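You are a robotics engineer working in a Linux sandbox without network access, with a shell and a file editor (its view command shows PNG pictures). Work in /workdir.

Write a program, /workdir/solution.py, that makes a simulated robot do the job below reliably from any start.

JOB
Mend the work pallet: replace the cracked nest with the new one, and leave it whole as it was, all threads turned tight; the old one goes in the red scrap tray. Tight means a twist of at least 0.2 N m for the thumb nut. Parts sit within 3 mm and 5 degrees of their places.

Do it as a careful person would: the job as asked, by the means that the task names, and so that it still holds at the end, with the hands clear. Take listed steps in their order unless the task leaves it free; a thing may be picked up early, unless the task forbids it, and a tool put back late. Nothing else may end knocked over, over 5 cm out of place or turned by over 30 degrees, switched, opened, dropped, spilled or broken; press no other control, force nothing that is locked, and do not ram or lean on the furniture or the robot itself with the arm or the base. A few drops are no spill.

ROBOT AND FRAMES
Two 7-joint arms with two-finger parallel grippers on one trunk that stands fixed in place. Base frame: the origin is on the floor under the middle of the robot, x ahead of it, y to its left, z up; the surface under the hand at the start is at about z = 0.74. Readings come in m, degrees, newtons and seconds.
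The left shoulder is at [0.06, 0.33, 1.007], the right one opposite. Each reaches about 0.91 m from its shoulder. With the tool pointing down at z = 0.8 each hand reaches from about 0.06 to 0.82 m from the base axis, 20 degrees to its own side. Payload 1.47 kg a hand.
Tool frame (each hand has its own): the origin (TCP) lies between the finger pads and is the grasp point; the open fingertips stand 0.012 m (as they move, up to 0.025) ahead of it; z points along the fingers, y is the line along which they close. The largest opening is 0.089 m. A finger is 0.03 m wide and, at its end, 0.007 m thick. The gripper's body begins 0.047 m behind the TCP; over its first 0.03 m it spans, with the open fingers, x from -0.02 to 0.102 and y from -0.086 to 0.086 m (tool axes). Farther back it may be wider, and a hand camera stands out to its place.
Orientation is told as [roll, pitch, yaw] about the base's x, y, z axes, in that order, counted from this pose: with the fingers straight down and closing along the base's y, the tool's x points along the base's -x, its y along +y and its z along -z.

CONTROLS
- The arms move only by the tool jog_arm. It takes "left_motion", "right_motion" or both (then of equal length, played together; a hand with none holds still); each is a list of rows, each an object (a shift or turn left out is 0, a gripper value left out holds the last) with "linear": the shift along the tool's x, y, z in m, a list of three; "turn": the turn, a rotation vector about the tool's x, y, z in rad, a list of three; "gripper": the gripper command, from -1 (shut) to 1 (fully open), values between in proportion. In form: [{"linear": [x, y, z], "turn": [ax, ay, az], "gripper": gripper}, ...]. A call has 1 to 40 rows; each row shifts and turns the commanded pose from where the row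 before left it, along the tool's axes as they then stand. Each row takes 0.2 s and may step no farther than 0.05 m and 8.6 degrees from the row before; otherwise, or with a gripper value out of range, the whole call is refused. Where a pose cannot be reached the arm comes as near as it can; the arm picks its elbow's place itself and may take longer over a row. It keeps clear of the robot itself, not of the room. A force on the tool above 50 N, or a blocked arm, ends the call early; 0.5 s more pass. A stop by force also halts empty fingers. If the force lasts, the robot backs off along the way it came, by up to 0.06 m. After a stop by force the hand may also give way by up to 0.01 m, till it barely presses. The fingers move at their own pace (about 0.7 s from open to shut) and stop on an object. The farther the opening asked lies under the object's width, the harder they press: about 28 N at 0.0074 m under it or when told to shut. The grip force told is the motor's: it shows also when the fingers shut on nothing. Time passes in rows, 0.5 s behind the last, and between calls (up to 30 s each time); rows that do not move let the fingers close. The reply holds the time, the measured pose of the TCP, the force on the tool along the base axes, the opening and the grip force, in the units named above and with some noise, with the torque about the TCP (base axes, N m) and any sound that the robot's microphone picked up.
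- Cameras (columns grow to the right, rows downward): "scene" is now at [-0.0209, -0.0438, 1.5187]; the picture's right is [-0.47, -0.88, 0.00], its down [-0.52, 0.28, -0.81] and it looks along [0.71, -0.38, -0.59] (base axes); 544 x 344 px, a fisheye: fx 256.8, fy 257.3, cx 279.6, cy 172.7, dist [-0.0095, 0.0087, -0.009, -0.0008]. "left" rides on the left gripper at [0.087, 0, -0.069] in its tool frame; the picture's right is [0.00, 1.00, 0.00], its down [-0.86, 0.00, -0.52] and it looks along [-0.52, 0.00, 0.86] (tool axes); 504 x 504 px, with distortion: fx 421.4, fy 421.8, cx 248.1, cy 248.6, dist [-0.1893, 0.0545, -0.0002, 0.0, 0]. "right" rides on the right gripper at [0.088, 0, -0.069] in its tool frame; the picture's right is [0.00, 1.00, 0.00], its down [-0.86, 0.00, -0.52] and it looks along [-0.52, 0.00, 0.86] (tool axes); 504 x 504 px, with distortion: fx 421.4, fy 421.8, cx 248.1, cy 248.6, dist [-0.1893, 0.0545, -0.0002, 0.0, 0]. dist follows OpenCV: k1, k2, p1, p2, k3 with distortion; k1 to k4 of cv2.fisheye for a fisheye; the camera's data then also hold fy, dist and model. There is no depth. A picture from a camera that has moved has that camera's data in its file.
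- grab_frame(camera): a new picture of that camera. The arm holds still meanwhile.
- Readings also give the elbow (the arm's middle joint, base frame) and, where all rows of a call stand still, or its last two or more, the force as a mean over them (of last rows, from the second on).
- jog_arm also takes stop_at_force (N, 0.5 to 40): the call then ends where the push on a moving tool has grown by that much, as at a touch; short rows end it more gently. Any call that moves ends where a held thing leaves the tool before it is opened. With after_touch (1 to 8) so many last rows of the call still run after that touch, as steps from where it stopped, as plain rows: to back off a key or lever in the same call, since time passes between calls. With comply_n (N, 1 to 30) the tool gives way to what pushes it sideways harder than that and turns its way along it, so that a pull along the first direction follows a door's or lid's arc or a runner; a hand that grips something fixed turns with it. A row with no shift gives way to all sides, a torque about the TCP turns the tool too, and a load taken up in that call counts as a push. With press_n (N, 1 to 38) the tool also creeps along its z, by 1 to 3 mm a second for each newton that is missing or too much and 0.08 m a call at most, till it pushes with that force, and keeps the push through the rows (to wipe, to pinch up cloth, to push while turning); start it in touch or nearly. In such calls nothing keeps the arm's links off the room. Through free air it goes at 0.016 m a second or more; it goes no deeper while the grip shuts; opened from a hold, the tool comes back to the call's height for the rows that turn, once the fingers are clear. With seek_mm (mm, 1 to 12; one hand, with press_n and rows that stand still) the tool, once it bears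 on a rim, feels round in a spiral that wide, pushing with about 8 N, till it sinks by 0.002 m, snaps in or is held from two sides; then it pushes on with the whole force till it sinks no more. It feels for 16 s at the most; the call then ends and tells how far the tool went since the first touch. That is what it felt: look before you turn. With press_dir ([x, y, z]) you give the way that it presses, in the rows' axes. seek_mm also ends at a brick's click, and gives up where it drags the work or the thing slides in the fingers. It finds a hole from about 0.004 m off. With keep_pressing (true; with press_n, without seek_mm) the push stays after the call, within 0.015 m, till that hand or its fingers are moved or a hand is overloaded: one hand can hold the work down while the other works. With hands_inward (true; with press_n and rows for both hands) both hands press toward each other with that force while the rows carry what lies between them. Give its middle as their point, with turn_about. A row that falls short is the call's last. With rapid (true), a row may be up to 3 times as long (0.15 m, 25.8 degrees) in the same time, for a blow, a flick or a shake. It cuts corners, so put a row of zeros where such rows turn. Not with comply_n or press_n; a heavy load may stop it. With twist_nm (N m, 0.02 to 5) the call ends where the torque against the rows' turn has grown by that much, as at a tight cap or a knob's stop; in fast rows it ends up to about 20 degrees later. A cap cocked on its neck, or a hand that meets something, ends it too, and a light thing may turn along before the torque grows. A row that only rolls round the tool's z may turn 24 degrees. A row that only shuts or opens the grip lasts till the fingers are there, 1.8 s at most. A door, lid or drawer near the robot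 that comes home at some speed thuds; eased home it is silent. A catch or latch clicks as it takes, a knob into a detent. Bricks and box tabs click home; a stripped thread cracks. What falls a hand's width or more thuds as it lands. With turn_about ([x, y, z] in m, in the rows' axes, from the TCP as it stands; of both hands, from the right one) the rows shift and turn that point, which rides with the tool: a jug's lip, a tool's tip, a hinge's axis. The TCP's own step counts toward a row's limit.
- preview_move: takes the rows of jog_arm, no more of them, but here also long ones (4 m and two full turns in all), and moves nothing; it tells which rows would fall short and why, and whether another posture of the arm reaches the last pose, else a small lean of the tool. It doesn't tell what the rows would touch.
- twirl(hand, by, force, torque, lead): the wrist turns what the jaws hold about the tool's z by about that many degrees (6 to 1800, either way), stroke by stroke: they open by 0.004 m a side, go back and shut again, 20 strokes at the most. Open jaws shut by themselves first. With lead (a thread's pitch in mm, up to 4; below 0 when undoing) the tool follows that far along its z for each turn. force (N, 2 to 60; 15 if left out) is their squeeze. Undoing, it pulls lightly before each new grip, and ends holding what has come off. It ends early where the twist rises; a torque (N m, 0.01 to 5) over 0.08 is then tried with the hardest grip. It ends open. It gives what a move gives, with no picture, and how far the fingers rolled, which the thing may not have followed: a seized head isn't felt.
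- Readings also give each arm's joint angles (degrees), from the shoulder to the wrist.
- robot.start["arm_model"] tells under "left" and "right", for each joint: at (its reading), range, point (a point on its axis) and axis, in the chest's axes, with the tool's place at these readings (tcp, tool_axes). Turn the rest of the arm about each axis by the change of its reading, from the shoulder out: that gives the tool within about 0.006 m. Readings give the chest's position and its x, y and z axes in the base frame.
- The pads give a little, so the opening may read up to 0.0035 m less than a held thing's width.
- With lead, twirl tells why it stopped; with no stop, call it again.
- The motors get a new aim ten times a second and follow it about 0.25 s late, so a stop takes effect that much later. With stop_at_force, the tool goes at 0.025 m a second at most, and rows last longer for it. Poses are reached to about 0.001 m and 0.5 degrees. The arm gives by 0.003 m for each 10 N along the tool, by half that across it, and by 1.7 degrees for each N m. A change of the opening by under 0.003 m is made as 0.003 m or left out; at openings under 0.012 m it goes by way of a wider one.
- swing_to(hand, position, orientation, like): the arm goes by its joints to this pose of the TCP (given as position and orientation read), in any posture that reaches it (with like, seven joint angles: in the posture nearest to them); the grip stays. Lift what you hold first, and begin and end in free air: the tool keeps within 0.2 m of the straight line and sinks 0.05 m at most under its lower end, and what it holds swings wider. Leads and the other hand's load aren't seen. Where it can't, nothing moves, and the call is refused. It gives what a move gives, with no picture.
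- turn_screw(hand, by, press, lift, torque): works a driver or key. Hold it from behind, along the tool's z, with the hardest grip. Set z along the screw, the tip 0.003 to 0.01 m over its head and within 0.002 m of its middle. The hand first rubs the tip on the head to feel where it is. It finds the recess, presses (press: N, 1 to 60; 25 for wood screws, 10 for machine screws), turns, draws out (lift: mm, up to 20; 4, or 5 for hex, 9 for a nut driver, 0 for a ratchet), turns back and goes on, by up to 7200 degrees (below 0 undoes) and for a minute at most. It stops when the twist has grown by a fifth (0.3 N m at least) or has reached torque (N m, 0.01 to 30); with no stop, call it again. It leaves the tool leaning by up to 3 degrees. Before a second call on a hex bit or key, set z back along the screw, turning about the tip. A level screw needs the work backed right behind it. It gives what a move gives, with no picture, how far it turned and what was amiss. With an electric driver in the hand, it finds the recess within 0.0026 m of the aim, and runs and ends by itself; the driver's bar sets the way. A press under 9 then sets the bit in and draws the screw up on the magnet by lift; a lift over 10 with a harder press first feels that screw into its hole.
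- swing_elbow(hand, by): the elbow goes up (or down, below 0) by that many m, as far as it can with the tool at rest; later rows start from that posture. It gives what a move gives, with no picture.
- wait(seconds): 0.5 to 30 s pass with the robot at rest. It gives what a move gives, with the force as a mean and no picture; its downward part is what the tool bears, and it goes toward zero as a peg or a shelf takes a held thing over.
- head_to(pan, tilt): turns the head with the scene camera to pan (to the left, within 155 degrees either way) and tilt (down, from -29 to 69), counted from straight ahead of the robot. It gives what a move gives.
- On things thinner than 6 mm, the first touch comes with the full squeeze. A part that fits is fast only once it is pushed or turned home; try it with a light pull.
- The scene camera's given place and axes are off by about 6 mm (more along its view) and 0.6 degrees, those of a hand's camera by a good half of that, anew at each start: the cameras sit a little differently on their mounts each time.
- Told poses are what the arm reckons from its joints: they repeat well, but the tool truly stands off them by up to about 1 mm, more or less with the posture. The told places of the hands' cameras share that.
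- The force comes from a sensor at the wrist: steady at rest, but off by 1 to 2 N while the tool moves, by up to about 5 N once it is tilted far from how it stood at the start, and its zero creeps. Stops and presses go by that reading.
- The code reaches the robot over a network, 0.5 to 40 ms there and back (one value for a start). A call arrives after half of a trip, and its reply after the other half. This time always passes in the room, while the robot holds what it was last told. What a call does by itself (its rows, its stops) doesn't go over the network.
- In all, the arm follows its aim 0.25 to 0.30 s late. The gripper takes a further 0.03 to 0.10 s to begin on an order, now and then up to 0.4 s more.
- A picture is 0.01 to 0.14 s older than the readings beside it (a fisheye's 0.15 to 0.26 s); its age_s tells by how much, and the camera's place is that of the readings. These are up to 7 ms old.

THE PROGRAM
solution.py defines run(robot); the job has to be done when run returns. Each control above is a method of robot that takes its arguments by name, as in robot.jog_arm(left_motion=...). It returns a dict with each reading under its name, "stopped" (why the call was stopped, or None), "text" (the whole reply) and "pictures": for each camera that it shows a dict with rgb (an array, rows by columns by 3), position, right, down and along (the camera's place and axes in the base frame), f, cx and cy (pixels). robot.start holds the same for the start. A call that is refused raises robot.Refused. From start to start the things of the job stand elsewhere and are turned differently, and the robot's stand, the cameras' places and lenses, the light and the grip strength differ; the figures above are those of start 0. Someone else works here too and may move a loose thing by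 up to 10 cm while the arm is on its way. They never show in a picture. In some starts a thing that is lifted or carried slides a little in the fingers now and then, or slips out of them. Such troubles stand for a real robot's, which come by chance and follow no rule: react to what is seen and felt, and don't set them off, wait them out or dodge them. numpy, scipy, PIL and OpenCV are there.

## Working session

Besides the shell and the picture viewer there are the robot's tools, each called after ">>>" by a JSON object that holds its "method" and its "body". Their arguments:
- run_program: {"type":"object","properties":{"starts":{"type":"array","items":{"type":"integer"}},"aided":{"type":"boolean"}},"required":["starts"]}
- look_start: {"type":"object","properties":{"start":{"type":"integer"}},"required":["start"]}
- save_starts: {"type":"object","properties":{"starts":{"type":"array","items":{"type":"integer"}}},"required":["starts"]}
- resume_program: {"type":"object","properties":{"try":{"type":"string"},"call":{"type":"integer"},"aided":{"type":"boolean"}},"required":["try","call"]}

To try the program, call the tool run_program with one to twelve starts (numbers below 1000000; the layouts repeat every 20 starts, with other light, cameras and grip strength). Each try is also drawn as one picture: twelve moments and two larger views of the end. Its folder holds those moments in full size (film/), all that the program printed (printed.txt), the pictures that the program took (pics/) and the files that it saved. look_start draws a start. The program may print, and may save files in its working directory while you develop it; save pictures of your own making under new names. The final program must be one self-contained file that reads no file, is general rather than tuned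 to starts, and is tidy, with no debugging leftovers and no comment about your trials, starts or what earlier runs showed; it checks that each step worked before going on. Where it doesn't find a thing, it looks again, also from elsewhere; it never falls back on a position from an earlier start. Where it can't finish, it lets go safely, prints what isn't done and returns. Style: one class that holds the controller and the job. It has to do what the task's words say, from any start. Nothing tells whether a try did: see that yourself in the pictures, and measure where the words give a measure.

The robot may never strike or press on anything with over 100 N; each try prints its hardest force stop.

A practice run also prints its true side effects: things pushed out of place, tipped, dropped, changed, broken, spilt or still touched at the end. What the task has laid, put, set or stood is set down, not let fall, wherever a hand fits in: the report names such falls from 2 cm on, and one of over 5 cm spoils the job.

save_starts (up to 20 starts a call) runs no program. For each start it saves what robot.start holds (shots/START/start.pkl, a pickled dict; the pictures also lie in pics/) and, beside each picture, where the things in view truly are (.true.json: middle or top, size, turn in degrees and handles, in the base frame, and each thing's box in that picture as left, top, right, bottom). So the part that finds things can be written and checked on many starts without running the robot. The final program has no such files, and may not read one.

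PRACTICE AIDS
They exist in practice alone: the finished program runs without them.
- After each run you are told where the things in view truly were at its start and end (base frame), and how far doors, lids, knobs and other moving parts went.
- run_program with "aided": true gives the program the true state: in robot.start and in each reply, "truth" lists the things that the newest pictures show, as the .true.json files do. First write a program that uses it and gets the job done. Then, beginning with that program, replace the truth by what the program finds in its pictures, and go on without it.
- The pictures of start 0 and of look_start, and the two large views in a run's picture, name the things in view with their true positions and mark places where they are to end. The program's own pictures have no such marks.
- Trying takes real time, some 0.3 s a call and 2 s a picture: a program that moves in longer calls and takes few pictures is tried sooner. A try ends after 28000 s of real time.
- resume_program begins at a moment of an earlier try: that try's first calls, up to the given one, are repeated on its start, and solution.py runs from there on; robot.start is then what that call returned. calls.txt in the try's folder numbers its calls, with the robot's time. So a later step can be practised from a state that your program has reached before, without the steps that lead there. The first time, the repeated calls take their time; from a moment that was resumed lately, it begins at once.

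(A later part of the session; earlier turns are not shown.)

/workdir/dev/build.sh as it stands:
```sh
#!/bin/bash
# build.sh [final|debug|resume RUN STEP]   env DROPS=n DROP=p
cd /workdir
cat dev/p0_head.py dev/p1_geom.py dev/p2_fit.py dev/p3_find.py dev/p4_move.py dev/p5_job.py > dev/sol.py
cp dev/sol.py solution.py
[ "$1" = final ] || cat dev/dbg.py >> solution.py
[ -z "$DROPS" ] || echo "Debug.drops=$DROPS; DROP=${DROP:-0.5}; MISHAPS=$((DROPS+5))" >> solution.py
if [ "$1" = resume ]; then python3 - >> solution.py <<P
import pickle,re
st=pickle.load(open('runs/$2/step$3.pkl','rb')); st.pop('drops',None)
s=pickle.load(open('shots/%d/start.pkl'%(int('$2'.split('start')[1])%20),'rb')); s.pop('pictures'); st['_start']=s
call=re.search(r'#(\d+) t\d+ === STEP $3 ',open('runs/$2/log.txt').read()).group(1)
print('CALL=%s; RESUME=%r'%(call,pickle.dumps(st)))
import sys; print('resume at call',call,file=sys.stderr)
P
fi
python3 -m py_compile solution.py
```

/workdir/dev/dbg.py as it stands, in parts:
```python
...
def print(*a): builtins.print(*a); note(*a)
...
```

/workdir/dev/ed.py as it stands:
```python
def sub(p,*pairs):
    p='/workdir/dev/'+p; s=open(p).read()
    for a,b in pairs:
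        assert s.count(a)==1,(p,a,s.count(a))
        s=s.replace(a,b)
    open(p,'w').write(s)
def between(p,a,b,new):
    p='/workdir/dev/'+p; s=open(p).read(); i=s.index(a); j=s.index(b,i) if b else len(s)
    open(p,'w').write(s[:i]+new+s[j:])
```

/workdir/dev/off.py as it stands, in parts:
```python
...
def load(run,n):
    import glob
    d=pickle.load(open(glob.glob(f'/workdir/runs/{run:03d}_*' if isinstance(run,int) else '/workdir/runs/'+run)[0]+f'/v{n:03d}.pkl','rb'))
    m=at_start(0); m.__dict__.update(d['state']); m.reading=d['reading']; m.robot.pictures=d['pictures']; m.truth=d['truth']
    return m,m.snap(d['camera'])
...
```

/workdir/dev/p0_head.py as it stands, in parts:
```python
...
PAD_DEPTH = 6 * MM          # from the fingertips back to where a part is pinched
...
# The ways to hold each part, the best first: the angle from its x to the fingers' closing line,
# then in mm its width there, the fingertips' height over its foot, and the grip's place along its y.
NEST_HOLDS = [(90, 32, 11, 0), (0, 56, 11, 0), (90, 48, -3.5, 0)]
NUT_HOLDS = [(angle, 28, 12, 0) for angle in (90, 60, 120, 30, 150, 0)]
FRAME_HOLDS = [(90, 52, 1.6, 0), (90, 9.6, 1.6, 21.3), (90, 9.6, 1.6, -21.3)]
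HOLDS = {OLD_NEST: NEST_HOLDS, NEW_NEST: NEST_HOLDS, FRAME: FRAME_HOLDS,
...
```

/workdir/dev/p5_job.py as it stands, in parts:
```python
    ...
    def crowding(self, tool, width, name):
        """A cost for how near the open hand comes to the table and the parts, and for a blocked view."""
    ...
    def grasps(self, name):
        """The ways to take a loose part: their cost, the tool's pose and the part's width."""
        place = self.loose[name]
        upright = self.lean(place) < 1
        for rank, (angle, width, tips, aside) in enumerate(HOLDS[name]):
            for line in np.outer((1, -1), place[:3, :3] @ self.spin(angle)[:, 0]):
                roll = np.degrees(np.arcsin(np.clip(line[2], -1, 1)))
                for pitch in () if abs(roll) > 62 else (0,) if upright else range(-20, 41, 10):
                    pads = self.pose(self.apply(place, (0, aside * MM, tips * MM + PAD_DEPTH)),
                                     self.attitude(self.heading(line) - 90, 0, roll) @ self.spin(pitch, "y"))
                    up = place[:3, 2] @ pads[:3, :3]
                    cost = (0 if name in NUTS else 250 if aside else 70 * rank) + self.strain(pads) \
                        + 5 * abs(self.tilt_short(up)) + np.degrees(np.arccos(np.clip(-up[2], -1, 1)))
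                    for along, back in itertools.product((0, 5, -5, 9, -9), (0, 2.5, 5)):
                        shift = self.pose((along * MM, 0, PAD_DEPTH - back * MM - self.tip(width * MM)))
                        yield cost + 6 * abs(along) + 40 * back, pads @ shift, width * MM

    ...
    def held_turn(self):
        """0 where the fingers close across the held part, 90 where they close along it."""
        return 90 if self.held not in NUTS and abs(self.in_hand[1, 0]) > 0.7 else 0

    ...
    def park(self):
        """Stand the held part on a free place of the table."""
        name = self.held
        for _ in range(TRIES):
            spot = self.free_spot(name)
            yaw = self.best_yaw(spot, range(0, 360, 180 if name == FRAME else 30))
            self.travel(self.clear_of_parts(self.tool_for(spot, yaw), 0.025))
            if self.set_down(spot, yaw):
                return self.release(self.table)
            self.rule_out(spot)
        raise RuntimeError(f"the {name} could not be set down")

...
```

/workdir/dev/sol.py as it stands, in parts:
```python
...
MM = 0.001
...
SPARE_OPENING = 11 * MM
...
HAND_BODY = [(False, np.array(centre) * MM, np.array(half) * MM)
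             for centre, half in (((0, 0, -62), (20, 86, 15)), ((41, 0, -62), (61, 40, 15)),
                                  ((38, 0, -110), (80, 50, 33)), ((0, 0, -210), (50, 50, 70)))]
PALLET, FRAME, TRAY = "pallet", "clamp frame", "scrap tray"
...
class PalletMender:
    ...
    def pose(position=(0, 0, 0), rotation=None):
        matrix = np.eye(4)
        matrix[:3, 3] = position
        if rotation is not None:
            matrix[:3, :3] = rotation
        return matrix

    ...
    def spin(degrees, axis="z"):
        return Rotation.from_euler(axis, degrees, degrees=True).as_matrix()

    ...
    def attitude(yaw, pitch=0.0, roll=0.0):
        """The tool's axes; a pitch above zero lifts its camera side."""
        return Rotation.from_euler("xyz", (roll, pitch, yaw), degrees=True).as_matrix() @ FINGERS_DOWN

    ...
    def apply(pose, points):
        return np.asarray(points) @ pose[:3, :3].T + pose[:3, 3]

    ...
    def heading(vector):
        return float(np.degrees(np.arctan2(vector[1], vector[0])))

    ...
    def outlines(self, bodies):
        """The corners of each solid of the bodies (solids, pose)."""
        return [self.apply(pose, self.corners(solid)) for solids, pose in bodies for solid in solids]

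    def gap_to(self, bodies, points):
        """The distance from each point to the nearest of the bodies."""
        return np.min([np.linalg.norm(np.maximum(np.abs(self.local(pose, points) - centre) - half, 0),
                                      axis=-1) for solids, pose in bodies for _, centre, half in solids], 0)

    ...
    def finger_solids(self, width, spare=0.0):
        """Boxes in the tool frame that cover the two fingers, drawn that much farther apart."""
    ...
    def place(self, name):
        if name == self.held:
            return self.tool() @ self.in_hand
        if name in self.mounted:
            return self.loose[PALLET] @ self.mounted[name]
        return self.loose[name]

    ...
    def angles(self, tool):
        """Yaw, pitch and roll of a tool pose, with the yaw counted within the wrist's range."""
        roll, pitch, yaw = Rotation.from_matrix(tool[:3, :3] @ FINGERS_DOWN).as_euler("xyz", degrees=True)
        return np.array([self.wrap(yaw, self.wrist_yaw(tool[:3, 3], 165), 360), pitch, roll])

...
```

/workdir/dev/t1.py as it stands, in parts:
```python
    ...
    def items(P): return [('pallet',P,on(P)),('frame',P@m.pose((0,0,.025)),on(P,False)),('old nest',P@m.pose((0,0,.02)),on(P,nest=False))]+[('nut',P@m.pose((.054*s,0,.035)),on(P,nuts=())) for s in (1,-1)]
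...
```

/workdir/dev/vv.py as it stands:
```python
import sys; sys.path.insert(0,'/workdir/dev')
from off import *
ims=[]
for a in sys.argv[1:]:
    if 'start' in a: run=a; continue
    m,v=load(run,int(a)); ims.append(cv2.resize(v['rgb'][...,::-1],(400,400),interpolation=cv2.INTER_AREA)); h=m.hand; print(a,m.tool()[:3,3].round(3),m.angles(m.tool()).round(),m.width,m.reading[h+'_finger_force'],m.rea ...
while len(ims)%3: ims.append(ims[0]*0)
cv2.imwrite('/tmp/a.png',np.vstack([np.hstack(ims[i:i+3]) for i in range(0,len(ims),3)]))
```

```bash
cd /workdir; cat dev/p4_move.py; cat dev/dbg.py
```

```text
    # ------------------------------------------------------------------- motion

    @property
    def width(self):
        return self.reading[f"{self.hand}_gripper_width"]

    @property
    def table(self):
        return self.felt_table.get(self.hand, TABLE_HEIGHT)

    def tool(self, hand=None):
        hand = hand or self.hand
        return self.pose(self.reading[f"{hand}_position"],
                         self.attitude(*self.reading[f"{hand}_orientation"][::-1]))

    def shoulder(self, hand):
        return np.array(self.robot.start["arm_model"][hand]["point"][0]) \
            @ np.array(self.reading["chest axes"]) + self.reading["chest position"]

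    def stretch(self, hand, points):
        """The level distance from a shoulder."""
        return np.linalg.norm((points - self.shoulder(hand))[..., :2], axis=-1)

    def wrist_yaw(self, point, slack):
        """The yaw at a point that leaves the wrist so many degrees from the end of its range."""
        return self.heading(point - self.shoulder(self.hand)) + slack * SIDES[self.hand]

    def angles(self, tool):
        """Yaw, pitch and roll of a tool pose, with the yaw counted within the wrist's range."""
        roll, pitch, yaw = Rotation.from_matrix(tool[:3, :3] @ FINGERS_DOWN).as_euler("xyz", degrees=True)
        return np.array([self.wrap(yaw, self.wrist_yaw(tool[:3, 3], 165), 360), pitch, roll])

    def work_yaw(self, turn=0.0):
        """The handier yaw at which the fingers close across the pallet, or turned by so much."""
        pallet = self.loose[PALLET]
        return self.wrap(self.heading(pallet[:, 0]) + turn, self.wrist_yaw(pallet[:3, 3], 120))

    def raised(self, pose, by):
        return self.pose(UP * by) @ pose

    @staticmethod
    def opening(width):
        return {"gripper": float(np.clip(2 * width / FULL_OPENING - 1, -1, 1))}

    @staticmethod
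    def roll(degrees, pace=23.0):
        """Rows that turn the tool about its own axis, anticlockwise as seen from above."""
        count = int(np.ceil(abs(degrees) / pace))
        return [{"turn": [0.0, 0.0, float(-np.radians(degrees) / count)]} for _ in range(count)]

    def poses_between(self, start, end, step):
        shift, turn = end[:3, 3] - start[:3, 3], self.angles(end) - self.angles(start)
        count = int(np.ceil(max(1, np.linalg.norm(shift) / step, np.abs(turn).sum() / 8.3)))
        return [self.pose(start[:3, 3] + part * shift, self.attitude(*self.angles(start) + part * turn))
                for part in np.linspace(0, 1, count + 1)]

    def rows_between(self, start, end, step):
        poses = self.poses_between(start, end, step)
        changes = [self.difference(before, after) for before, after in zip(poses, poses[1:])]
        return [{"linear": change[:3].tolist(), "turn": change[3:].tolist()} for change in changes]

    def jog(self, rows, **options):
        """Play rows with the working hand; tells whether they were stopped early."""
        stopped = None
        for first in range(0, len(rows), 40):
            reply = self.robot.jog_arm(**{f"{self.hand}_motion": rows[first:first + 40]}, **options)
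            self.reading.update(reply)
            stopped = reply["stopped"]
            if stopped:
                break
        aim, tool = self.aim[self.hand], self.tool()
        for row in rows:
            aim = self.nudged(aim, np.r_[row.get("linear", [0] * 3), row.get("turn", [0] * 3)], aim)
        if stopped or "press_n" in options or not self.close(aim, tool, 4 * MM, 2.3):
            aim = tool @ self.pose(UP * ARM_GIVE * (0 if stopped else options.get("press_n", 0)))
        elif {} in rows[-2:] and np.linalg.norm(self.reading[f"{self.hand}_contact_force"]) < 3:
            aim = self.nudged(aim, 0.4 * self.difference(aim, tool), aim)
        self.aim[self.hand] = aim
        if self.held and (self.width < 0.004 or "left the tool" in (stopped or "")):
            raise RuntimeError(f"the {self.let_go()} slipped out of the fingers")
        return bool(stopped)

    def let_go(self):
        """Open the fingers a little; gives the name of what they held."""
        name = self.held
        self.loose[name], self.held = self.place(name), None
        self.grip(self.width + SPARE_OPENING)
        return name

    def move(self, *path, step=0.04, exact=True):
        """Go through free air along straight lines and come to rest."""
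        rows = []
        for start, end in zip((self.aim[self.hand], *path), path):
            rows += self.rows_between(start, end, min(step, 0.016) if self.held else step)
        if self.jog(rows + [{}]) or (exact and not self.close(path[-1], self.tool(), 6 * MM, 3.5)):
            raise RuntimeError(f"the {self.hand} hand did not get to {path[-1][:3, 3].round(3)}")

    def feel(self, target, force, step=0.003):
        """Go slowly toward a pose; tells whether something was touched."""
        return self.jog(self.rows_between(self.aim[self.hand], target, step), stop_at_force=force)

    def grip(self, width):
        self.jog([self.opening(width)])

    def ease_off(self):
        """Let go of a nut and take back the depth that pressing on it has added to the arm's aim."""
        self.jog([self.opening(0.037), {"linear": [0.0, 0.0, -4 * MM]}, {}])
        self.aim[self.hand] = self.tool()

    def wrench(self):
        """The upward force and the twist about the vertical on the resting tool."""
        self.jog([{}, {"linear": [0.0, 0.0, 0.0]}])
        force = self.reading.get(f"{self.hand}_mean force", self.reading[f"{self.hand}_contact_force"])
        return force[2], self.reading[f"{self.hand}_moment"][2]

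    def extents(self, bodies):
        """For each solid of the bodies its least and its most reach, round the compass and upward."""
        reach = [np.c_[corners[:, :2] @ COMPASS, corners[:, 2]] for corners in self.outlines(bodies)]
        return np.array([item.min(0) for item in reach]), np.array([item.max(0) for item in reach])

    def bulk(self, tool):
        """The hand and its load as bodies."""
        load = [(self.shapes[self.held]["solids"], tool @ self.in_hand)] if self.held else []
        return [(self.finger_solids(self.width) + HAND_BODY, tool), *load]

    def leaflet_gap(self, tool):
        return self.gap_to([(LEAFLET_SLAB, self.leaflet)], np.vstack(self.outlines(self.bulk(tool)))).min()

    def clear_of_parts(self, tool, within=1.0):
        """The tool's pose, raised till the hand and its load are above all parts that near."""
        least = self.extents(self.bulk(tool))[0]
        gaps = least[:, None] - self.extents(self.others(self.held))[1]
        if self.held:       # leave room for the load to slide down to the fingertips
            top = self.apply(self.in_hand, self.shapes[self.held]["points"])[:, 2].min()
            gaps[..., -1] -= max(0.0, self.tip(self.width) - PAD_DEPTH - top)
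        lowest = gaps[gaps[..., :-1].max(2) < within, -1].min(initial=least[:, -1].min() - self.table - 0.004)
        return self.raised(tool, max(0.0, 0.008 - lowest))

    def in_the_clear(self, tool):
        """The tool's pose, raised over the parts and drawn back from the leaflet."""
        while self.leaflet_gap(clear := self.clear_of_parts(tool, 0.025 if self.held else 1.0)) < 0.03:
            tool = self.pose(-0.01 * self.leaflet[:3, 0] * (1 - UP)) @ tool
        return clear

    def travel(self, target, exact=True):
        """Go up, over the parts and down; a load is kept as low as its way allows."""
        if self.hand in self.resting:
            self.resting.remove(self.hand)
            front = self.loose[PALLET][0, 3] - 0.03
            self.swing(np.array([front, np.clip(target[1, 3], -0.3, 0.3), self.table + 0.2]))
        start = self.aim[self.hand]
        if np.linalg.norm((target - start)[:2, 3]) < 0.01 and self.close(start, target, 1.0, 9):
            return self.move(target, exact=exact)
        ends = [self.raised(pose, self.table - pose[2, 3] if self.held else 0) for pose in (start, target)]
        way = [self.in_the_clear(pose) for pose in self.poses_between(*ends, 0.015 if self.held else 0.038)]
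        way[0] = self.raised(way[0], max(0.0, start[2, 3] - way[0][2, 3]))
        rise, drop = (self.raised(end, max(0.0, near[2, 3] - end[2, 3]))
                      for end, near in ((start, way[0]), (target, way[-1])))
        path = [start, rise, *way, drop, target]
        path = [pose for before, pose in zip(path, path[1:]) if not np.allclose(before, pose)]
        self.move(*path, exact=exact)

    def swing(self, position):
        """Go there by the joints, into the posture with the elbow upright."""
        self.reading.update(self.robot.swing_to(
            hand=self.hand, position=position.tolist(), orientation=[0, 0, self.wrist_yaw(position, 35)],
            like=[-SIDES[self.hand] * self.wrist_yaw(position, 0), 0, 0, 120, 0, 60, -145]))
        self.aim[self.hand] = self.tool()

    def rest(self):
        """Take the hand up and out to its own side, clear of the head camera's view."""
        if self.hand not in self.resting:
            start, aside = self.aim[self.hand], np.array([0.3, 0.52 * SIDES[self.hand], 1.07])
            up = self.raised(start, max(0.0, self.table + 0.16 - start[2, 3]))
            yaw = self.angles(start)[0] + self.wrist_yaw(aside, 0) - self.wrist_yaw(start[:3, 3], 0)
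            self.jog(self.rows_between(start, up, 0.04)
                     + self.rows_between(up, self.pose(aside, self.attitude(yaw)), 0.04))
            self.swing(aside)
            self.resting.add(self.hand)

    def use_hand_for(self, *names):
        self.use_hand_at(np.array([self.middle(name) for name in names]))

    def use_hand_at(self, points):
        """Work on with a hand that reaches all these points and keeps out of the other arm's way."""
        need = {hand: np.max(self.stretch(hand, points) + 2 * np.maximum(-side * points[..., 1] - 0.22, 0))
                for hand, side in SIDES.items()}
        if need[self.hand] > 0.66 and need[self.hand] > min(need.values()):
            self.rest()
            self.hand = min(need, key=need.get)
        for name in (PALLET, TRAY):
            self.loose[name][2, 3] = self.table
        if self.hand not in self.felt_table:
            self.calibrate()

    def calibrate(self):
        """Learn how the hand's camera sits, from views round the pallet and a touch of its top."""
        self.mount_error[self.hand] = np.eye(4)
        self.grip(0.07)
        self.locate(PALLET)
        pose, views, rating = self.loose[PALLET], [], 0.0
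        pose[2, 3] = self.table
        flat = (0.01, 0.01, 0, 0, 0, 0.1)
        for slack, distance in ((15, 0.2), (65, 0.26), (115, 0.18), (165, 0.2)):
            views.append(self.look(self.middle(PALLET), distance, slack))
            pose, rating = self.fit(views, PALLET, pose, flat, self.others(PALLET, pose),
                                    reaches=(24, 14, 8, 4, 2), calibrate=True)
        self.loose[PALLET] = pose
        if rating < 0.6 or self.rate(views[-1], PALLET, pose, reaches=(2,))[1] < 0.5:
            raise RuntimeError("the views of the pallet do not agree")
        touch = self.pose(self.apply(pose, UP * (25 * MM + self.tip(self.width))),
                          self.attitude(self.work_yaw()))
        self.travel(self.raised(touch, 0.04))
        if self.feel(self.raised(touch, 0.005), 5, 0.005) \
                or not self.feel(self.raised(touch, -0.008), 3, MM):
            raise RuntimeError("the pallet's top is not where it was seen")
        pose = self.raised(pose, self.tool()[2, 3] - touch[2, 3])
        self.felt_table[self.hand] = pose[2, 3]
        self.loose[PALLET] = self.fit(views, PALLET, pose, flat, self.others(PALLET, pose),
                                      reaches=(8, 4, 2, 2), calibrate=True)[0]
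        self.move(self.raised(touch, 0.045))



# ------------------------------ development wrapper
import pickle, time, copy, builtins
LOG=open('log.txt','w',buffering=1) if __name__!='sol' else None
def note(*a): builtins.print(*a,file=LOG)
def print(*a): builtins.print(*a); note(*a)
def show(P): return str(np.round(P[:3,3]*1000,1).tolist())+str(np.round(Rotation.from_matrix(P[:3,:3]).as_euler('xyz',degrees=True),1).tolist())
STATE=('hand','aim','mount','mount_error','felt_table','loose','mounted','held','in_hand','sight_bias','free_grid','free_room')
class Proxy:
    def __init__(s,r): s.r=r; s.n=0; s.start=r.start; s.Refused=r.Refused; s.truth=None; s.pic=None; s.seen={}
    def __getattr__(s,k):
        f=getattr(s.r,k)
        def g(**a):
            rep=f(**a); s.n+=1
            if rep.get('truth'):
                s.truth=rep['truth']
                for o in s.truth:
                    if 'centre' in o and any(w in o['name'] for w in('number','tray','leaflet')):
                        now=np.r_[np.array(o['centre'][:2])*1000,o['yaw']]; old=s.seen.setdefault(o['name'],now)
                        if np.abs(now-old).max()>1.5: note(f'  #{s.n} MOVED',o['name'],np.round(now-old),len(a.get('left_motion',a.get('right_motion',[]))),[x for x in a if 'motion' not in x]); s.seen[o['name']]=now
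            if k=='grab_frame': s.pic=rep['pictures']
            ex={k2:v for k2,v in rep.items() if k2 not in s.start and not any(w in k2 for w in('allow','taken','truth','mean force','stopped','still press'))}
            if ex or (rep['stopped'] and 'as much as was asked' not in rep['stopped']): note(f'  #{s.n}',k,str(rep['stopped'])[:110],str(ex)[:260])
            return rep
        return g
class Debug(PalletMender):
    def log(s,*a): note(f"#{s.robot.n} t{s.reading['clock']:.0f}",*a)
    def state(s): return {k:copy.deepcopy(v) for k,v in s.__dict__.items() if k not in('robot','reading','shapes')}
    def true(s,name):
        key={PALLET:'number',TRAY:'tray',NUTS[0]:'thumb',NUTS[1]:'thumb'}.get(name,name)
        return [(o['centre'][:2],o['foot_top_z'][0],o['yaw'],o['tilt']) for o in s.robot.truth or [] if key in o['name'] and 'centre' in o] or ''
    def snap(s,camera=None):
        v=super().snap(camera)
        pickle.dump(dict(camera=v['camera'],pictures=s.robot.pic,state=s.state(),reading={k:x for k,x in s.reading.items() if k not in('pictures',)},truth=s.robot.truth),open(f'v{s.robot.n:03d}.pkl','wb'))
        v['n']=s.robot.n; return v
    def rate(s,view,name,*a,**k):
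        r=super().rate(view,name,*a,**k); s.__dict__.setdefault('rs',[]).append(round(float(r[1]),2)); s.lastfit=r[0]; return r
    def pop(s): r=s.__dict__.get('rs',[]); s.rs=[]; return r
    def spot(s,view,name):
        r=super().spot(view,name); s.log('spot',name,r,s.pop(),show(s.mounted.get(name,s.place(name))),s.true(name)); return r
    def check_held(s,view):
        try: return super().check_held(view)
        finally: s.log('held',s.held,s.pop(),show(s.in_hand),s.true(s.held))
    def take_up(s,name,*a):
        super().take_up(name,*a); s.log('took',name,s.pop(),show(s.in_hand),'bias',show(s.sight_bias),'w',s.width,s.reading[s.hand+'_finger_force'])
    def sits_home(s,view,name,lift=0.0):
        r=super().sits_home(view,name,lift); s.log('home',name,r,s.pop(),show(np.linalg.inv(s.loose[PALLET]@s.seat(name,lift))@s.lastfit),s.true(name)); return r
    def calibrate(s):
        super().calibrate(); s.log('calibrated',s.hand,show(s.mount_error[s.hand]),s.table,s.pop(),show(s.loose[PALLET]))
    def feel(s,target,force,step=0.003):
        rows=s.rows_between(s.aim[s.hand],target,step)
        if s.held and s.drops>0 and len(rows)>2 and RNG.random()<DROP/3:
            s.drops-=1; i=RNG.integers(1,len(rows)); s.log('DROP in feel',s.held,i,len(rows))
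            s.jog(rows[:i],stop_at_force=force); raise RuntimeError(f"the {s.let_go()} was dropped (feel)")
        r=super().feel(target,force,step)
        if r: s.log('  touch',np.round((s.tool()-target)[:3,3]*1000,1))
        return r
    def jog(s,rows,**o):
        r=super().jog(rows,**o); h=s.hand; R=s.reading
        if o.get('keep_pressing'): s.__dict__.setdefault('tw',[]).append(round(R[h+'_moment'][2]*100)); s.__dict__.setdefault('zs',[]).append(R[h+'_position'][2]); s.ff=R[h+'_finger_force']
        elif 'press_n' in o: s.log('  jog',len(rows),list(o.values()),r,R[h+'_position'],R[h+'_orientation'][2],'F',R[h+'_contact_force'],'Mz',R[h+'_moment'][2],'w',s.width)
        return r
    def twist_home(s,name):
        s.tw=[]; s.zs=[]; r=super().twist_home(name); s.log('twist',round(r,3),s.tw,'sunk',round((s.zs[0]-s.zs[-1])*1000,1),'grip',s.ff); return r
    def wrench(s):
        r=super().wrench(); s.log('  wrench',r); return r
    def steps_left(s):
        out=[]
        for text,step,*a in super().steps_left():
            def f(*a,step=step):
                s.stepno=getattr(s,'stepno',-1)+1
                s.log('=== STEP',s.stepno,step.__name__,a,'cpu',round(time.process_time(),1)); pickle.dump(s.state(),open(f'step{s.stepno}.pkl','wb'))
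                return step(*a)
            out.append((text,f,*a))
        return out
    def stroke(s,name,sense,*a,**k):
        r=super().stroke(name,sense,*a,**k); s.__dict__.setdefault('dz',[]).append(round((s.tool()[2,3]-s.over_stud(name,0)[2,3])*1000,1))
        if r: s.log('  resisted',sense,a,s.reading[s.hand+'_moment'][2],round(s.thread_left(name)*1000,1))
        return r
    def spin_nut(s,*a):
        s.dz=[]; r=super().spin_nut(*a); s.log('  spun',r,[float(x) for x in s.dz]); return r
    def fit(s,views,*a,**k):
        r=super().fit(views,*a,**k)
        if len(views)==3 and 'calibrate' not in k: s.__dict__.setdefault('rs',[]).append(round(float(r[1]),2))
        return r
    def tumbled_guesses(s,views,name,centre):
        t=time.process_time(); r=list(super().tumbled_guesses(views,name,centre)); s.log('SEARCH',repr(name),[v['n'] for v in views],centre.round(4).tolist(),'before',s.pop(),'cpu',round(time.process_time()-t,1)); return r
    def settled(s,name,pose):
        p=pose.copy(); r=super().settled(name,pose); s.log('SETTLED',name,r,'mounted' if name in s.mounted else '',s.pop(),np.round(s.middle(name,p)*1000).tolist(),'lean',round(s.lean(p)),s.true(name)); return r
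    def best_grasp(s,name):
        r=super().best_grasp(name)
        if name in s.loose and (s.lean(s.loose[name])>1 or s.crowding(*r,name)>60 or not 0.02<r[1]<0.053): s.log('  grasp',s.angles(r[0]).round(),r[1],'crowd',round(s.crowding(*r,name)),'strain',round(s.strain(r[0])),show(np.linalg.inv(r[0])@s.loose[name]))
        return r
    def draw_out(s,name):
        g=s.roomiest(s.rough_grasps(name),name); s.log('  grasp DRAW OUT',len(s.tried),s.angles(g[0]).round(),'crowd',round(s.crowding(*g,name)),show(np.linalg.inv(g[0])@s.loose[name])); return super().draw_out(name)
    def park(s):
        if HEM and s.held in NUTS and s.drops>0 and RNG.random()<HEM and abs(s.in_hand[1,2])<0.3:
            s.drops-=1; P=s.loose[PALLET]; n=np.array([(1,0),(-1,0),(0,1),(0,-1),(0,1),(0,-1)]); n=n[(n@P[:2,:2].T)[:,0]<0.3]; n=n[RNG.integers(len(n))]
            tipped=s.lean(s.place(s.held))>30
            q=n*(np.array([69,50])+(17 if tipped else RNG.uniform(2,9)))+n[::-1]*RNG.uniform(-45,45)
            t=s.pose(s.apply(P,(*q*MM,0.015))-s.middle(s.held))@s.aim[s.hand]
            t=s.clear_of_parts(t,0.025); d=s.drops; s.drops=0
            s.travel(t)
            if tipped: s.feel(s.raised(t,s.table+0.012-s.middle(s.held)[2]),2)
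            s.drops=d; s.log('DROP hem',tipped); raise RuntimeError(f"the {s.let_go()} was dropped (hem)")
        return super().park()
    def set_down(s,position,yaw):
        r=super().set_down(position,yaw); s.log('  set_down',r,s.angles(s.tool()).round(),s.reading[s.hand+'_joint angles']); return r
    def move(s,*path,**k):
        if s.held and len(path)>3 and s.drops>0 and RNG.random()<DROP:
            s.drops-=1; near=np.array([np.linalg.norm((p-s.loose[PALLET])[:2,3])<0.12 for p in path])*3+1.
            i=RNG.choice(len(path),p=near/near.sum()); rows=[]
            for a,b in zip((s.aim[s.hand],*path),path[:i+2]): rows+=s.rows_between(a,b,0.016)
            rows[-1].update(s.opening(s.width+0.008)); name=s.held; s.log('DROP',name,i,len(path))
            s.jog(rows); raise RuntimeError(f"the {s.let_go()} was dropped")
        return super().move(*path,**k)
    drops=0
RNG=np.random.default_rng(); DROP=0; HEM=0
SKIP=0; RESUME=None; CALL=0
def run(robot):
    d=Debug(Proxy(robot)) if RESUME is None else Debug.__new__(Debug)
    if RESUME is not None:
        d.robot=Proxy(robot); d.robot.n=CALL; d.reading=dict(robot.start); d.shapes={n:d.build(**x) for n,x in DRAWINGS.items()}
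        st=pickle.loads(RESUME); d.robot.start=dict(st.pop('_start'),**robot.start); d.reading=dict(d.robot.start); d.__dict__.update(st); d.stepno-=1
    d.run()
```

```bash
cd /workdir; python3 dev/vv.py 034_start85 324 326 328 331 346 348; sed -n '/STEP 4/,$p' runs/034_start85/log.txt | cut -c1-260 | head -50
```

```text
324 [0.415 0.137 0.911] [-6.  0.  0.] 0.07 0.1 [0.2, 0.2, -0.1]
326 [0.434 0.096 0.912] [54.  0.  0.] 0.07 0.0 [0.1, 0.6, -0.3]
328 [0.478 0.092 0.911] [114.   0.   0.] 0.07 0.1 [0.1, 0.0, -0.3]
331 [0.461 0.136 0.842] [ 29.  24. -38.] 0.0628 0.1 [0.5, 0.1, -0.7]
346 [0.435 0.07  0.912] [51.  0.  0.] 0.07 0.1 [0.2, 0.1, 0.1]
348 [0.48  0.064 0.912] [111.   0.   0.] 0.07 0.1 [-0.1, 0.2, -0.2]
#302 t553 === STEP 4 take_off ('clamp frame',) cpu 19.7
#305 t555 spot pallet True [0.82] [490.8, 24.2, 740.1][0.0, 0.0, 69.0] [([0.49, 0.024], 0.74, -111.0, 0)]
#305 t555 spot clamp frame True [0.85] [-0.5, 0.0, 25.4][0.0, 0.0, -0.1] [([0.49, 0.023], 0.765, -111.0, 0)]
#311 t562 took clamp frame [0.84, 0.94] [0.0, -0.4, 24.2][179.9, -0.0, 180.0] bias [0.2, -0.0, -0.7][0.0, 0.0, 0.0] w 0.052 27.9
  #312 jog_arm stopped in row 9 (left hand): the held thing left the tool; the commanded pose is now the measured one {}
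Mishap: the clamp frame slipped out of the fingers.
#320 t576 spot pallet True [0.74, 0.74, 0.37, 0.26, 0.38] [490.6, 24.1, 740.1][0.0, 0.0, 68.9] [([0.49, 0.024], 0.74, -111.0, 0)]
#322 t578 spot new nest True [0.94] [537.2, 227.6, 740.1][0.0, 0.0, 24.2] [([0.536, 0.227], 0.74, 24.0, 0)]
#328 t585 SEARCH 'clamp frame' [324, 326, 328] [0.4591, 0.1332, 0.7651] before [] cpu 2.3
#328 t585 SETTLED clamp frame False  [0.44, 0.46, 0.0, 0.0, 0.35, 0.39, 0.87, 0.88, 0.87, 0.88, 0.87, 0.88, 0.86, 0.88, 0.28, 0.34, 0.32, 0.35, 0.35, 0.36, 0.38, 0.43] [463.0, 106.0, 759.0] lean 34 [([0.462, 0.105], 0.74, -133.0, 34)]
#328 t585   grasp [ 29.  24. -38.] 0.052000000000000005 crowd 703 strain 86 [-3.9, 0.0, 23.2][-180.0, 30.4, -180.0]
#331 t596 spot clamp frame True [0.92] [464.7, 103.2, 755.1][-34.0, -0.4, 47.2] [([0.462, 0.105], 0.74, -133.0, 34)]
#331 t596   grasp [ 29.  24. -38.] 0.052000000000000005 crowd 706 strain 78 [-3.9, 0.0, 23.2][180.0, 30.4, 180.0]
#333 t600   touch [0.3 7.9 8.2]
Mishap: the fingers met something on the way to the clamp frame.
#340 t613 spot pallet True [0.81] [490.7, 24.2, 740.1][0.0, 0.0, 68.9] [([0.49, 0.024], 0.74, -111.0, 0)]
#342 t615 spot new nest True [0.94] [537.1, 227.5, 740.1][0.0, 0.0, 24.1] [([0.536, 0.227], 0.74, 24.0, 0)]
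#348 t622 SEARCH 'clamp frame' [344, 346, 348] [0.4626, 0.1051, 0.7651] before [] cpu 2.4
#348 t622 SETTLED clamp frame False  [0.28, 0.29, 0.36, 0.46, 0.92, 0.92, 0.92, 0.92, 0.92, 0.92, 0.92, 0.92, 0.92, 0.92, 0.36, 0.37, 0.32, 0.38, 0.33, 0.42, 0.28, 0.3] [462.0, 105.0, 759.0] lean 34 [([0.462, 0.105], 0.74, -133.0, 34)]
#348 t622   grasp [ 41.   8. -34.] 0.052000000000000005 crowd 660 strain 158 [7.7, -0.0, 24.1][-180.0, 10.1, -180.0]
#351 t632 spot clamp frame True [0.89] [464.5, 103.0, 754.8][-34.0, -0.1, 47.4] [([0.462, 0.105], 0.74, -133.0, 34)]
#351 t632   grasp [ 42.   8. -34.] 0.052000000000000005 crowd 666 strain 152 [7.7, -0.0, 24.1][-180.0, 10.1, -180.0]
#353 t636   touch [-0.7  3.8  6.2]
Mishap: the fingers met something on the way to the clamp frame.
#360 t650 spot pallet True [0.81] [490.6, 24.0, 740.1][0.0, 0.0, 68.9] [([0.49, 0.024], 0.74, -111.0, 0)]
#362 t652 spot new nest True [0.95] [537.1, 227.6, 740.1][0.0, 0.0, 24.1] [([0.536, 0.227], 0.74, 24.0, 0)]
#368 t659 SEARCH 'clamp frame' [364, 366, 368] [0.4624, 0.1049, 0.7651] before [] cpu 2.6
#368 t659 SETTLED clamp frame False  [0.31, 0.28, 0.35, 0.46, 0.92, 0.93, 0.92, 0.93, 0.92, 0.93, 0.91, 0.93, 0.92, 0.93, 0.34, 0.32, 0.34, 0.39, 0.29, 0.31, 0.33, 0.41] [463.0, 105.0, 760.0] lean 34 [([0.462, 0.105], 0.74, -133.0, 34)]
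#368 t659   grasp [221.  -8.  35.] 0.052000000000000005 crowd 662 strain 190 [-7.7, 0.0, 24.1][180.0, 10.1, 0.0]
#371 t669 spot clamp frame True [0.98] [464.7, 103.9, 754.7][-34.1, -0.1, 46.8] [([0.462, 0.105], 0.74, -133.0, 34)]
#371 t669   grasp [221.  -8.  35.] 0.052000000000000005 crowd 653 strain 178 [-7.7, -0.0, 24.1][180.0, 10.1, -0.0]
#373 t673   touch [-1.7  2.9  6.3]
Mishap: the fingers met something on the way to the clamp frame.
Not done: put the cracked nest in the scrap tray; fit the new nest; fit the clamp frame; screw the first thumb nut tight; screw the second thumb nut tight; check the pallet.
```

View /tmp/a.png

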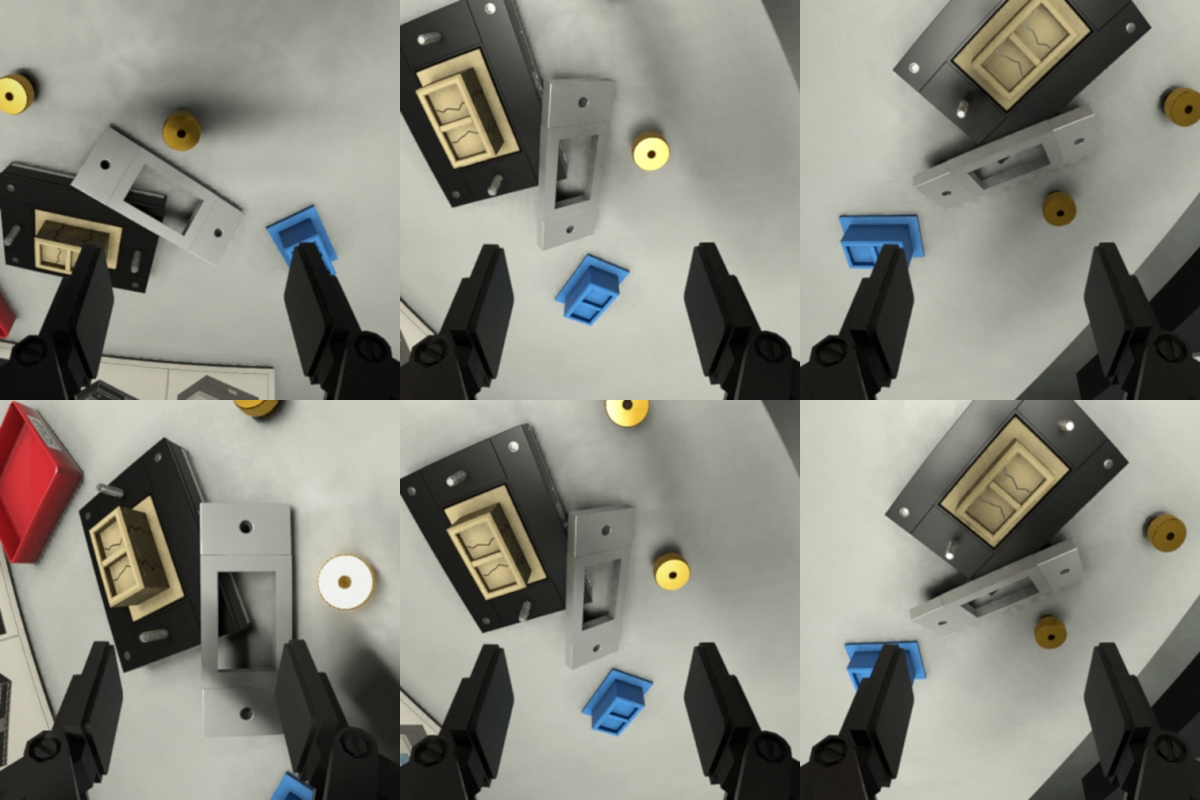

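```bash
cd /workdir; cat dev/off.py; grep -n "def finger_solids" -A14 dev/p*.py; grep -n "def hidden" -A14 dev/p*.py; grep -n "def gap_to" -A14 dev/p*.py; grep -n "def others" -A10 dev/p*.py;  grep -n "def free_spot" -A32 dev/p*.py
```

```text
import sys,pickle,json,time
sys.path.insert(0,'/workdir/dev')
from sol import *
def show(P): return str(np.round(P[:3,3]*1000,1).tolist())+str(np.round(Rotation.from_matrix(P[:3,:3]).as_euler('xyz',degrees=True),1).tolist())
class Fake:
    def __init__(s,start): s.start=start; s.pictures=start['pictures']
    def grab_frame(s,camera): return dict(pictures=s.pictures)
def at_start(i): return PalletMender(Fake(pickle.load(open(f'/workdir/shots/{i}/start.pkl','rb'))))
def load(run,n):
    import glob
    d=pickle.load(open(glob.glob(f'/workdir/runs/{run:03d}_*' if isinstance(run,int) else '/workdir/runs/'+run)[0]+f'/v{n:03d}.pkl','rb'))
    m=at_start(0); m.__dict__.update(d['state']); m.reading=d['reading']; m.robot.pictures=d['pictures']; m.truth=d['truth']
    return m,m.snap(d['camera'])
def draw(m,v,items,S=2):
    im=cv2.resize(v['rgb'][...,::-1],None,fx=S,fy=S,interpolation=cv2.INTER_CUBIC); im=(255*(im/255.)**0.8).astype(np.uint8)
    for kind,pose in items:
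        pts,found,n,w=m.match_edges(v,kind,pose,m.others(kind,pose),2); px=m.project(v,m.apply(pose,pts))
        for a,b,ww in zip(px,found,w):
            ok=np.linalg.norm(a-b)<1.3 and ww>0
            cv2.circle(im,tuple(np.round(((a+.5)*S-.5)*4).astype(int)),4,(0,255,0) if ok else (0,0,255),-1,shift=2)
    return im
dev/p1_geom.py:134:    def finger_solids(self, width, spare=0.0):
dev/p1_geom.py-135-        """Boxes in the tool frame that cover the two fingers, drawn that much farther apart."""
dev/p1_geom.py-136-        solids = []
dev/p1_geom.py-137-        for wide, inner, outer, front, back in ((16, -0.7, 8.5, -1, 60), (16, 5, 17, 17, 60),
dev/p1_geom.py-138-                                                (20, 2, 45, 36, 70)):
dev/p1_geom.py-139-            for side in (-1, 1):
dev/p1_geom.py-140-                centre = (0, side * ((width + spare) / MM + inner + outer) / 2,
dev/p1_geom.py-141-                          self.tip(width) / MM - (front + back) / 2)
dev/p1_geom.py-142-                half = (wide, (outer - inner) / 2, (back - front) / 2)
dev/p1_geom.py-143-                solids.append((False, np.array(centre) * MM, np.array(half) * MM))
dev/p1_geom.py-144-        return solids
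dev/p1_geom.py-145-
dev/p1_geom.py:111:    def hidden(self, eye, points, bodies):
dev/p1_geom.py-112-        """Which points lie behind or in one of the bodies, seen from the eye."""
dev/p1_geom.py-113-        result = np.zeros(len(points), bool)
dev/p1_geom.py-114-        for solids, pose in bodies:
dev/p1_geom.py-115-            origin = self.local(pose, eye)
dev/p1_geom.py-116-            rays = self.local(pose, points) - origin + 1e-12
dev/p1_geom.py-117-            for drum, centre, half in solids:
dev/p1_geom.py-118-                start, inner = origin - centre, half - 0.25 * MM
dev/p1_geom.py-119-                a, b = (-inner - start) / rays, (inner - start) / rays
dev/p1_geom.py-120-                enter, leave = np.minimum(a, b).max(1), np.maximum(a, b).min(1)
dev/p1_geom.py-121-                if drum:
dev/p1_geom.py-122-                    square = (rays[:, :2] ** 2).sum(1)
dev/p1_geom.py-123-                    middle = -(rays[:, :2] @ start[:2]) / square
dev/p1_geom.py-124-                    root = middle ** 2 - (start[:2] @ start[:2] - inner[0] ** 2) / square
dev/p1_geom.py-125-                    root = np.sqrt(np.maximum(root, 0))
dev/p1_geom.py:106:    def gap_to(self, bodies, points):
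dev/p1_geom.py-107-        """The distance from each point to the nearest of the bodies."""
dev/p1_geom.py-108-        return np.min([np.linalg.norm(np.maximum(np.abs(self.local(pose, points) - centre) - half, 0),
dev/p1_geom.py-109-                                      axis=-1) for solids, pose in bodies for _, centre, half in solids], 0)
dev/p1_geom.py-110-
dev/p1_geom.py-111-    def hidden(self, eye, points, bodies):
dev/p1_geom.py-112-        """Which points lie behind or in one of the bodies, seen from the eye."""
dev/p1_geom.py-113-        result = np.zeros(len(points), bool)
dev/p1_geom.py-114-        for solids, pose in bodies:
dev/p1_geom.py-115-            origin = self.local(pose, eye)
dev/p1_geom.py-116-            rays = self.local(pose, points) - origin + 1e-12
dev/p1_geom.py-117-            for drum, centre, half in solids:
dev/p1_geom.py-118-                start, inner = origin - centre, half - 0.25 * MM
dev/p1_geom.py-119-                a, b = (-inner - start) / rays, (inner - start) / rays
dev/p1_geom.py-120-                enter, leave = np.minimum(a, b).max(1), np.maximum(a, b).min(1)
dev/p3_find.py:17:    def others(self, name, pose=None):
dev/p3_find.py-18-        """All other parts as bodies; with a pose for the pallet, its parts ride along."""
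dev/p3_find.py-19-        pallet = pose if name == PALLET and pose is not None else self.loose.get(PALLET)
dev/p3_find.py-20-        return [(TRAY_WALLS if other == TRAY else self.shapes[other]["solids"],
dev/p3_find.py-21-                 pallet @ self.mounted[other] if other in self.mounted else self.place(other))
dev/p3_find.py-22-                for other in (*self.loose, *self.mounted, self.held) if other not in (name, None)]
dev/p3_find.py-23-
dev/p3_find.py-24-    def top_view(self, view, image, centre, half, step):
dev/p3_find.py-25-        """The image laid on the level plane through centre: cell places, values, visibility."""
dev/p3_find.py-26-        ticks = np.arange(-half, half + step / 2, step)
dev/p3_find.py-27-        x, y = np.meshgrid(ticks, ticks)
dev/p3_find.py:358:    def free_spot(self, name):
dev/p3_find.py-359-        """The handiest place on the bare table with room for the part and the fingers."""
dev/p3_find.py-360-        grid = self.free_grid
dev/p3_find.py-361-        bodies = [*self.others(name), (LEAFLET_SLAB, self.leaflet)]
dev/p3_find.py-362-        room = np.minimum(self.free_room, self.gap_to(bodies, grid)) - 0.04
dev/p3_find.py-363-        if name == FRAME:
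dev/p3_find.py-364-            end = self.loose[PALLET][1::-1, 0] * 0.042 / (grid[0, 1, 0] - grid[0, 0, 0])
dev/p3_find.py-365-            room = np.min([ndimage.shift(room, side * end, order=0, cval=-1) for side in (-1, 0, 1)], 0)
dev/p3_find.py-366-        cramped = np.maximum((0.035 if name == FRAME else 0.025) - room, 0)
dev/p3_find.py-367-        stretch = self.stretch(self.hand, grid)
dev/p3_find.py-368-        offset = grid - self.middle(PALLET)
dev/p3_find.py-369-        cost = np.linalg.norm(offset, axis=-1) + np.maximum(offset[..., 0], 0) + 0.2 * stretch \
dev/p3_find.py-370-            + 400 * cramped ** 2 + 3 * np.maximum(0.34 - stretch, 0)
dev/p3_find.py-371-        cost[(room < 0) | (stretch < 0.28) | (stretch > 0.62)] = np.inf
dev/p3_find.py-372-        if not np.isfinite(cost).any():
dev/p3_find.py-373-            raise RuntimeError(f"there is no room on the table for the {name}")
dev/p3_find.py-374-        return np.r_[grid.reshape(-1, 3)[cost.argmin(), :2], self.table]
dev/p3_find.py-375-
dev/p3_find.py-376-    def rule_out(self, spot):
dev/p3_find.py-377-        distance = np.linalg.norm((self.free_grid - spot)[..., :2], axis=-1)
dev/p3_find.py-378-        self.free_room = np.minimum(self.free_room, distance)
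```

```bash
cd /workdir; cat > dev/t10.py <<'E'
import sys; sys.path.insert(0,'/workdir/dev')
from off import *
m,v=load('034_start85',351)
name=FRAME
res=[]
for cost,tool,width in m.grasps(name):
    hand = m.finger_solids(width, SPARE_OPENING) + HAND_BODY
    corners = np.vstack(m.outlines([(hand, tool)]))
    g={p:round(m.gap_to([(hand,tool)],m.apply(m.place(p),m.shapes[p]['points'][::2])).min()/MM,1) for p in (*m.loose,*m.mounted)}
    res.append((round(cost+m.crowding(tool,width,name)),round(cost),round(width*1000),round((np.linalg.inv(tool)@m.loose[name])[1,3]*1000),m.angles(tool).round().tolist(),{k:float(x) for k,x in g.items() if x<4},round((corners[:,2].min()-m.table)/MM,1)))
res.sort(key=lambda r:r[0])
for w in (52,10):
    for r in [r for r in res if r[2]==w][:8]: print(r)
E
python3 dev/t10.py
```

```text
(826, 116, 52, 0, [29.0, 24.0, -38.0], {'first thumb nut': 2.5}, np.float64(-13.1))
(829, 107, 52, 0, [22.0, 32.0, -41.0], {}, np.float64(-14.4))
(865, 137, 52, 0, [22.0, 32.0, -41.0], {'first thumb nut': 0.3}, np.float64(-11.7))
(879, 219, 52, 0, [41.0, 8.0, -34.0], {'first thumb nut': 2.8}, np.float64(-10.7))
(879, 173, 52, 0, [36.0, 16.0, -36.0], {'pallet': 2.2}, np.float64(-12.8))
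(895, 197, 52, 0, [36.0, 16.0, -36.0], {'pallet': 2.2}, np.float64(-14.0))
(897, 207, 52, 0, [22.0, 32.0, -41.0], {}, np.float64(-12.8))
(898, 216, 52, 0, [29.0, 24.0, -38.0], {'first thumb nut': 2.5}, np.float64(-11.3))
(946, 370, 10, 21, [29.0, 24.0, -38.0], {'pallet': 0.0}, np.float64(10.7))
(947, 396, 10, 21, [36.0, 16.0, -36.0], {'pallet': 0.0}, np.float64(12.4))
(976, 417, 10, 21, [41.0, 8.0, -34.0], {'pallet': 0.0}, np.float64(14.4))
(994, 439, 10, -21, [216.0, -16.0, 36.0], {'pallet': 0.0, 'new nest': 2.8}, np.float64(12.4))
(995, 426, 10, 21, [36.0, 16.0, -36.0], {'pallet': 0.0}, np.float64(11.0))
(999, 424, 10, 21, [29.0, 24.0, -38.0], {'pallet': 0.0, 'clamp frame': 0.0}, np.float64(7.0))
(1007, 429, 10, 21, [47.0, 0.0, -34.0], {'pallet': 0.0, 'first thumb nut': 2.8}, np.float64(16.6))
(1019, 459, 10, 21, [47.0, 0.0, -34.0], {'pallet': 0.0, 'first thumb nut': 2.8}, np.float64(16.6))
```

```bash
cd /workdir; python3 - <<'E'
import sys; sys.path.insert(0,'dev')
from ed import *
sub('p0_head.py',
("the fingertips' height over its foot, and the grip's place along its y.","the fingertips' height over its foot, and the grip's place on that line."),
("FRAME_HOLDS = [(90, 52, 1.6, 0), (90, 9.6, 1.6, 21.3), (90, 9.6, 1.6, -21.3)]",
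 "FRAME_HOLDS = [(90, 52, 1.6, 0), (90, 9.6, 1.6, 21.3), (90, 9.6, 1.6, -21.3),\n               (0, 39.2, 1.6, 48.4), (0, 39.2, 1.6, -48.4)]"))
sub('p5_job.py',
("""            for line in np.outer((1, -1), place[:3, :3] @ self.spin(angle)[:, 0]):
""","""            pinch = self.apply(place, self.spin(angle) @ (aside * MM, 0, tips * MM + PAD_DEPTH))
            for line in np.outer((1, -1), place[:3, :3] @ self.spin(angle)[:, 0]):
"""),
("""                    pads = self.pose(self.apply(place, (0, aside * MM, tips * MM + PAD_DEPTH)),
                                     self.attitude(self.heading(line) - 90, 0, roll) @ self.spin(pitch, "y"))
""","""                    pads = self.pose(pinch, self.attitude(self.heading(line) - 90, 0, roll)
                                     @ self.spin(pitch, "y"))
"""),
("range(0, 360, 180 if name == FRAME else 30))","self.held_turn() + np.arange(0, 360, 180 if name == FRAME else 30))"))
E
dev/build.sh debug; sed -i 's/for w in (52,10)/for w in (52,10,39)/' dev/t10.py; python3 dev/t10.py | tail -8
```

```text
(434, 398, 39, 48, [137.0, 0.0, -0.0], {'clamp frame': 0.4}, np.float64(14.0))
(440, 406, 39, 48, [137.0, 30.0, -0.0], {'clamp frame': 0.6}, np.float64(6.9))
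(455, 400, 39, -48, [137.0, 0.0, -0.0], {'pallet': 2.3, 'clamp frame': 0.4}, np.float64(13.8))
(458, 422, 39, 48, [137.0, 0.0, -0.0], {'clamp frame': 0.4}, np.float64(14.0))
(460, 424, 39, -48, [137.0, 0.0, -0.0], {'clamp frame': 0.4}, np.float64(13.8))
(483, 444, 39, 48, [137.0, 10.0, -0.0], {'clamp frame': 0.1}, np.float64(12.9))
(497, 487, 39, 48, [137.0, -10.0, -0.0], {'clamp frame': 3.0}, np.float64(12.9))
(500, 489, 39, -48, [137.0, -10.0, -0.0], {'clamp frame': 3.0}, np.float64(12.7))
```

```bash
cd /workdir; dev/build.sh resume 034_start85 4
```

```text
resume at call 302
```

>>> {"method": "resume_program", "body": {"try": "034_start85", "call": 302, "aided": true}}

```text
start 85: the program ran to its end; ended at 1110 s after 343 calls; force stops 0; side effects: none; picture: runs/035_start85/film.png
truly, at the start (base frame, m): number four pallet middle [0.488, 0.022, 0.763], turned -112.0 degrees; new nest middle [0.536, 0.227, 0.755], turned 24.0 degrees; clamp frame middle [0.488, 0.022, 0.77], turned -112.0 degrees; thumb nut middle [0.508, 0.072, 0.787], turned -112.0 degrees; thumb nut middle [0.468, -0.028, 0.787], turned -112.0 degrees; cracked nest middle [0.488, 0.022, 0.775], turned -112.0 degrees; red scrap tray top [0.56, -0.18, 0.744], turned -90.0 degrees; red scrap tray middle [0.56, -0.18, 0.755], turned -90.0 degrees; pallet leaflet middle [0.794, -0.023, 0.873], turned -105.0 degrees
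truly, at the end (base frame, m): number four pallet middle [0.502, 0.022, 0.763], turned -114.0 degrees; new nest middle [0.502, 0.022, 0.775], turned 66.0 degrees; clamp frame middle [0.503, 0.022, 0.77], turned -114.0 degrees; thumb nut middle [0.524, 0.071, 0.787], turned -95.0 degrees; thumb nut middle [0.48, -0.027, 0.787], turned -23.0 degrees; cracked nest middle [0.561, -0.179, 0.759], turned -81.0 degrees; red scrap tray top [0.56, -0.18, 0.744], turned -90.0 degrees
Mishap: the clamp frame slipped out of the fingers.
The first thumb nut is tight at 0.31 N m.
The second thumb nut is tight at 0.31 N m.
The pallet is mended.
```

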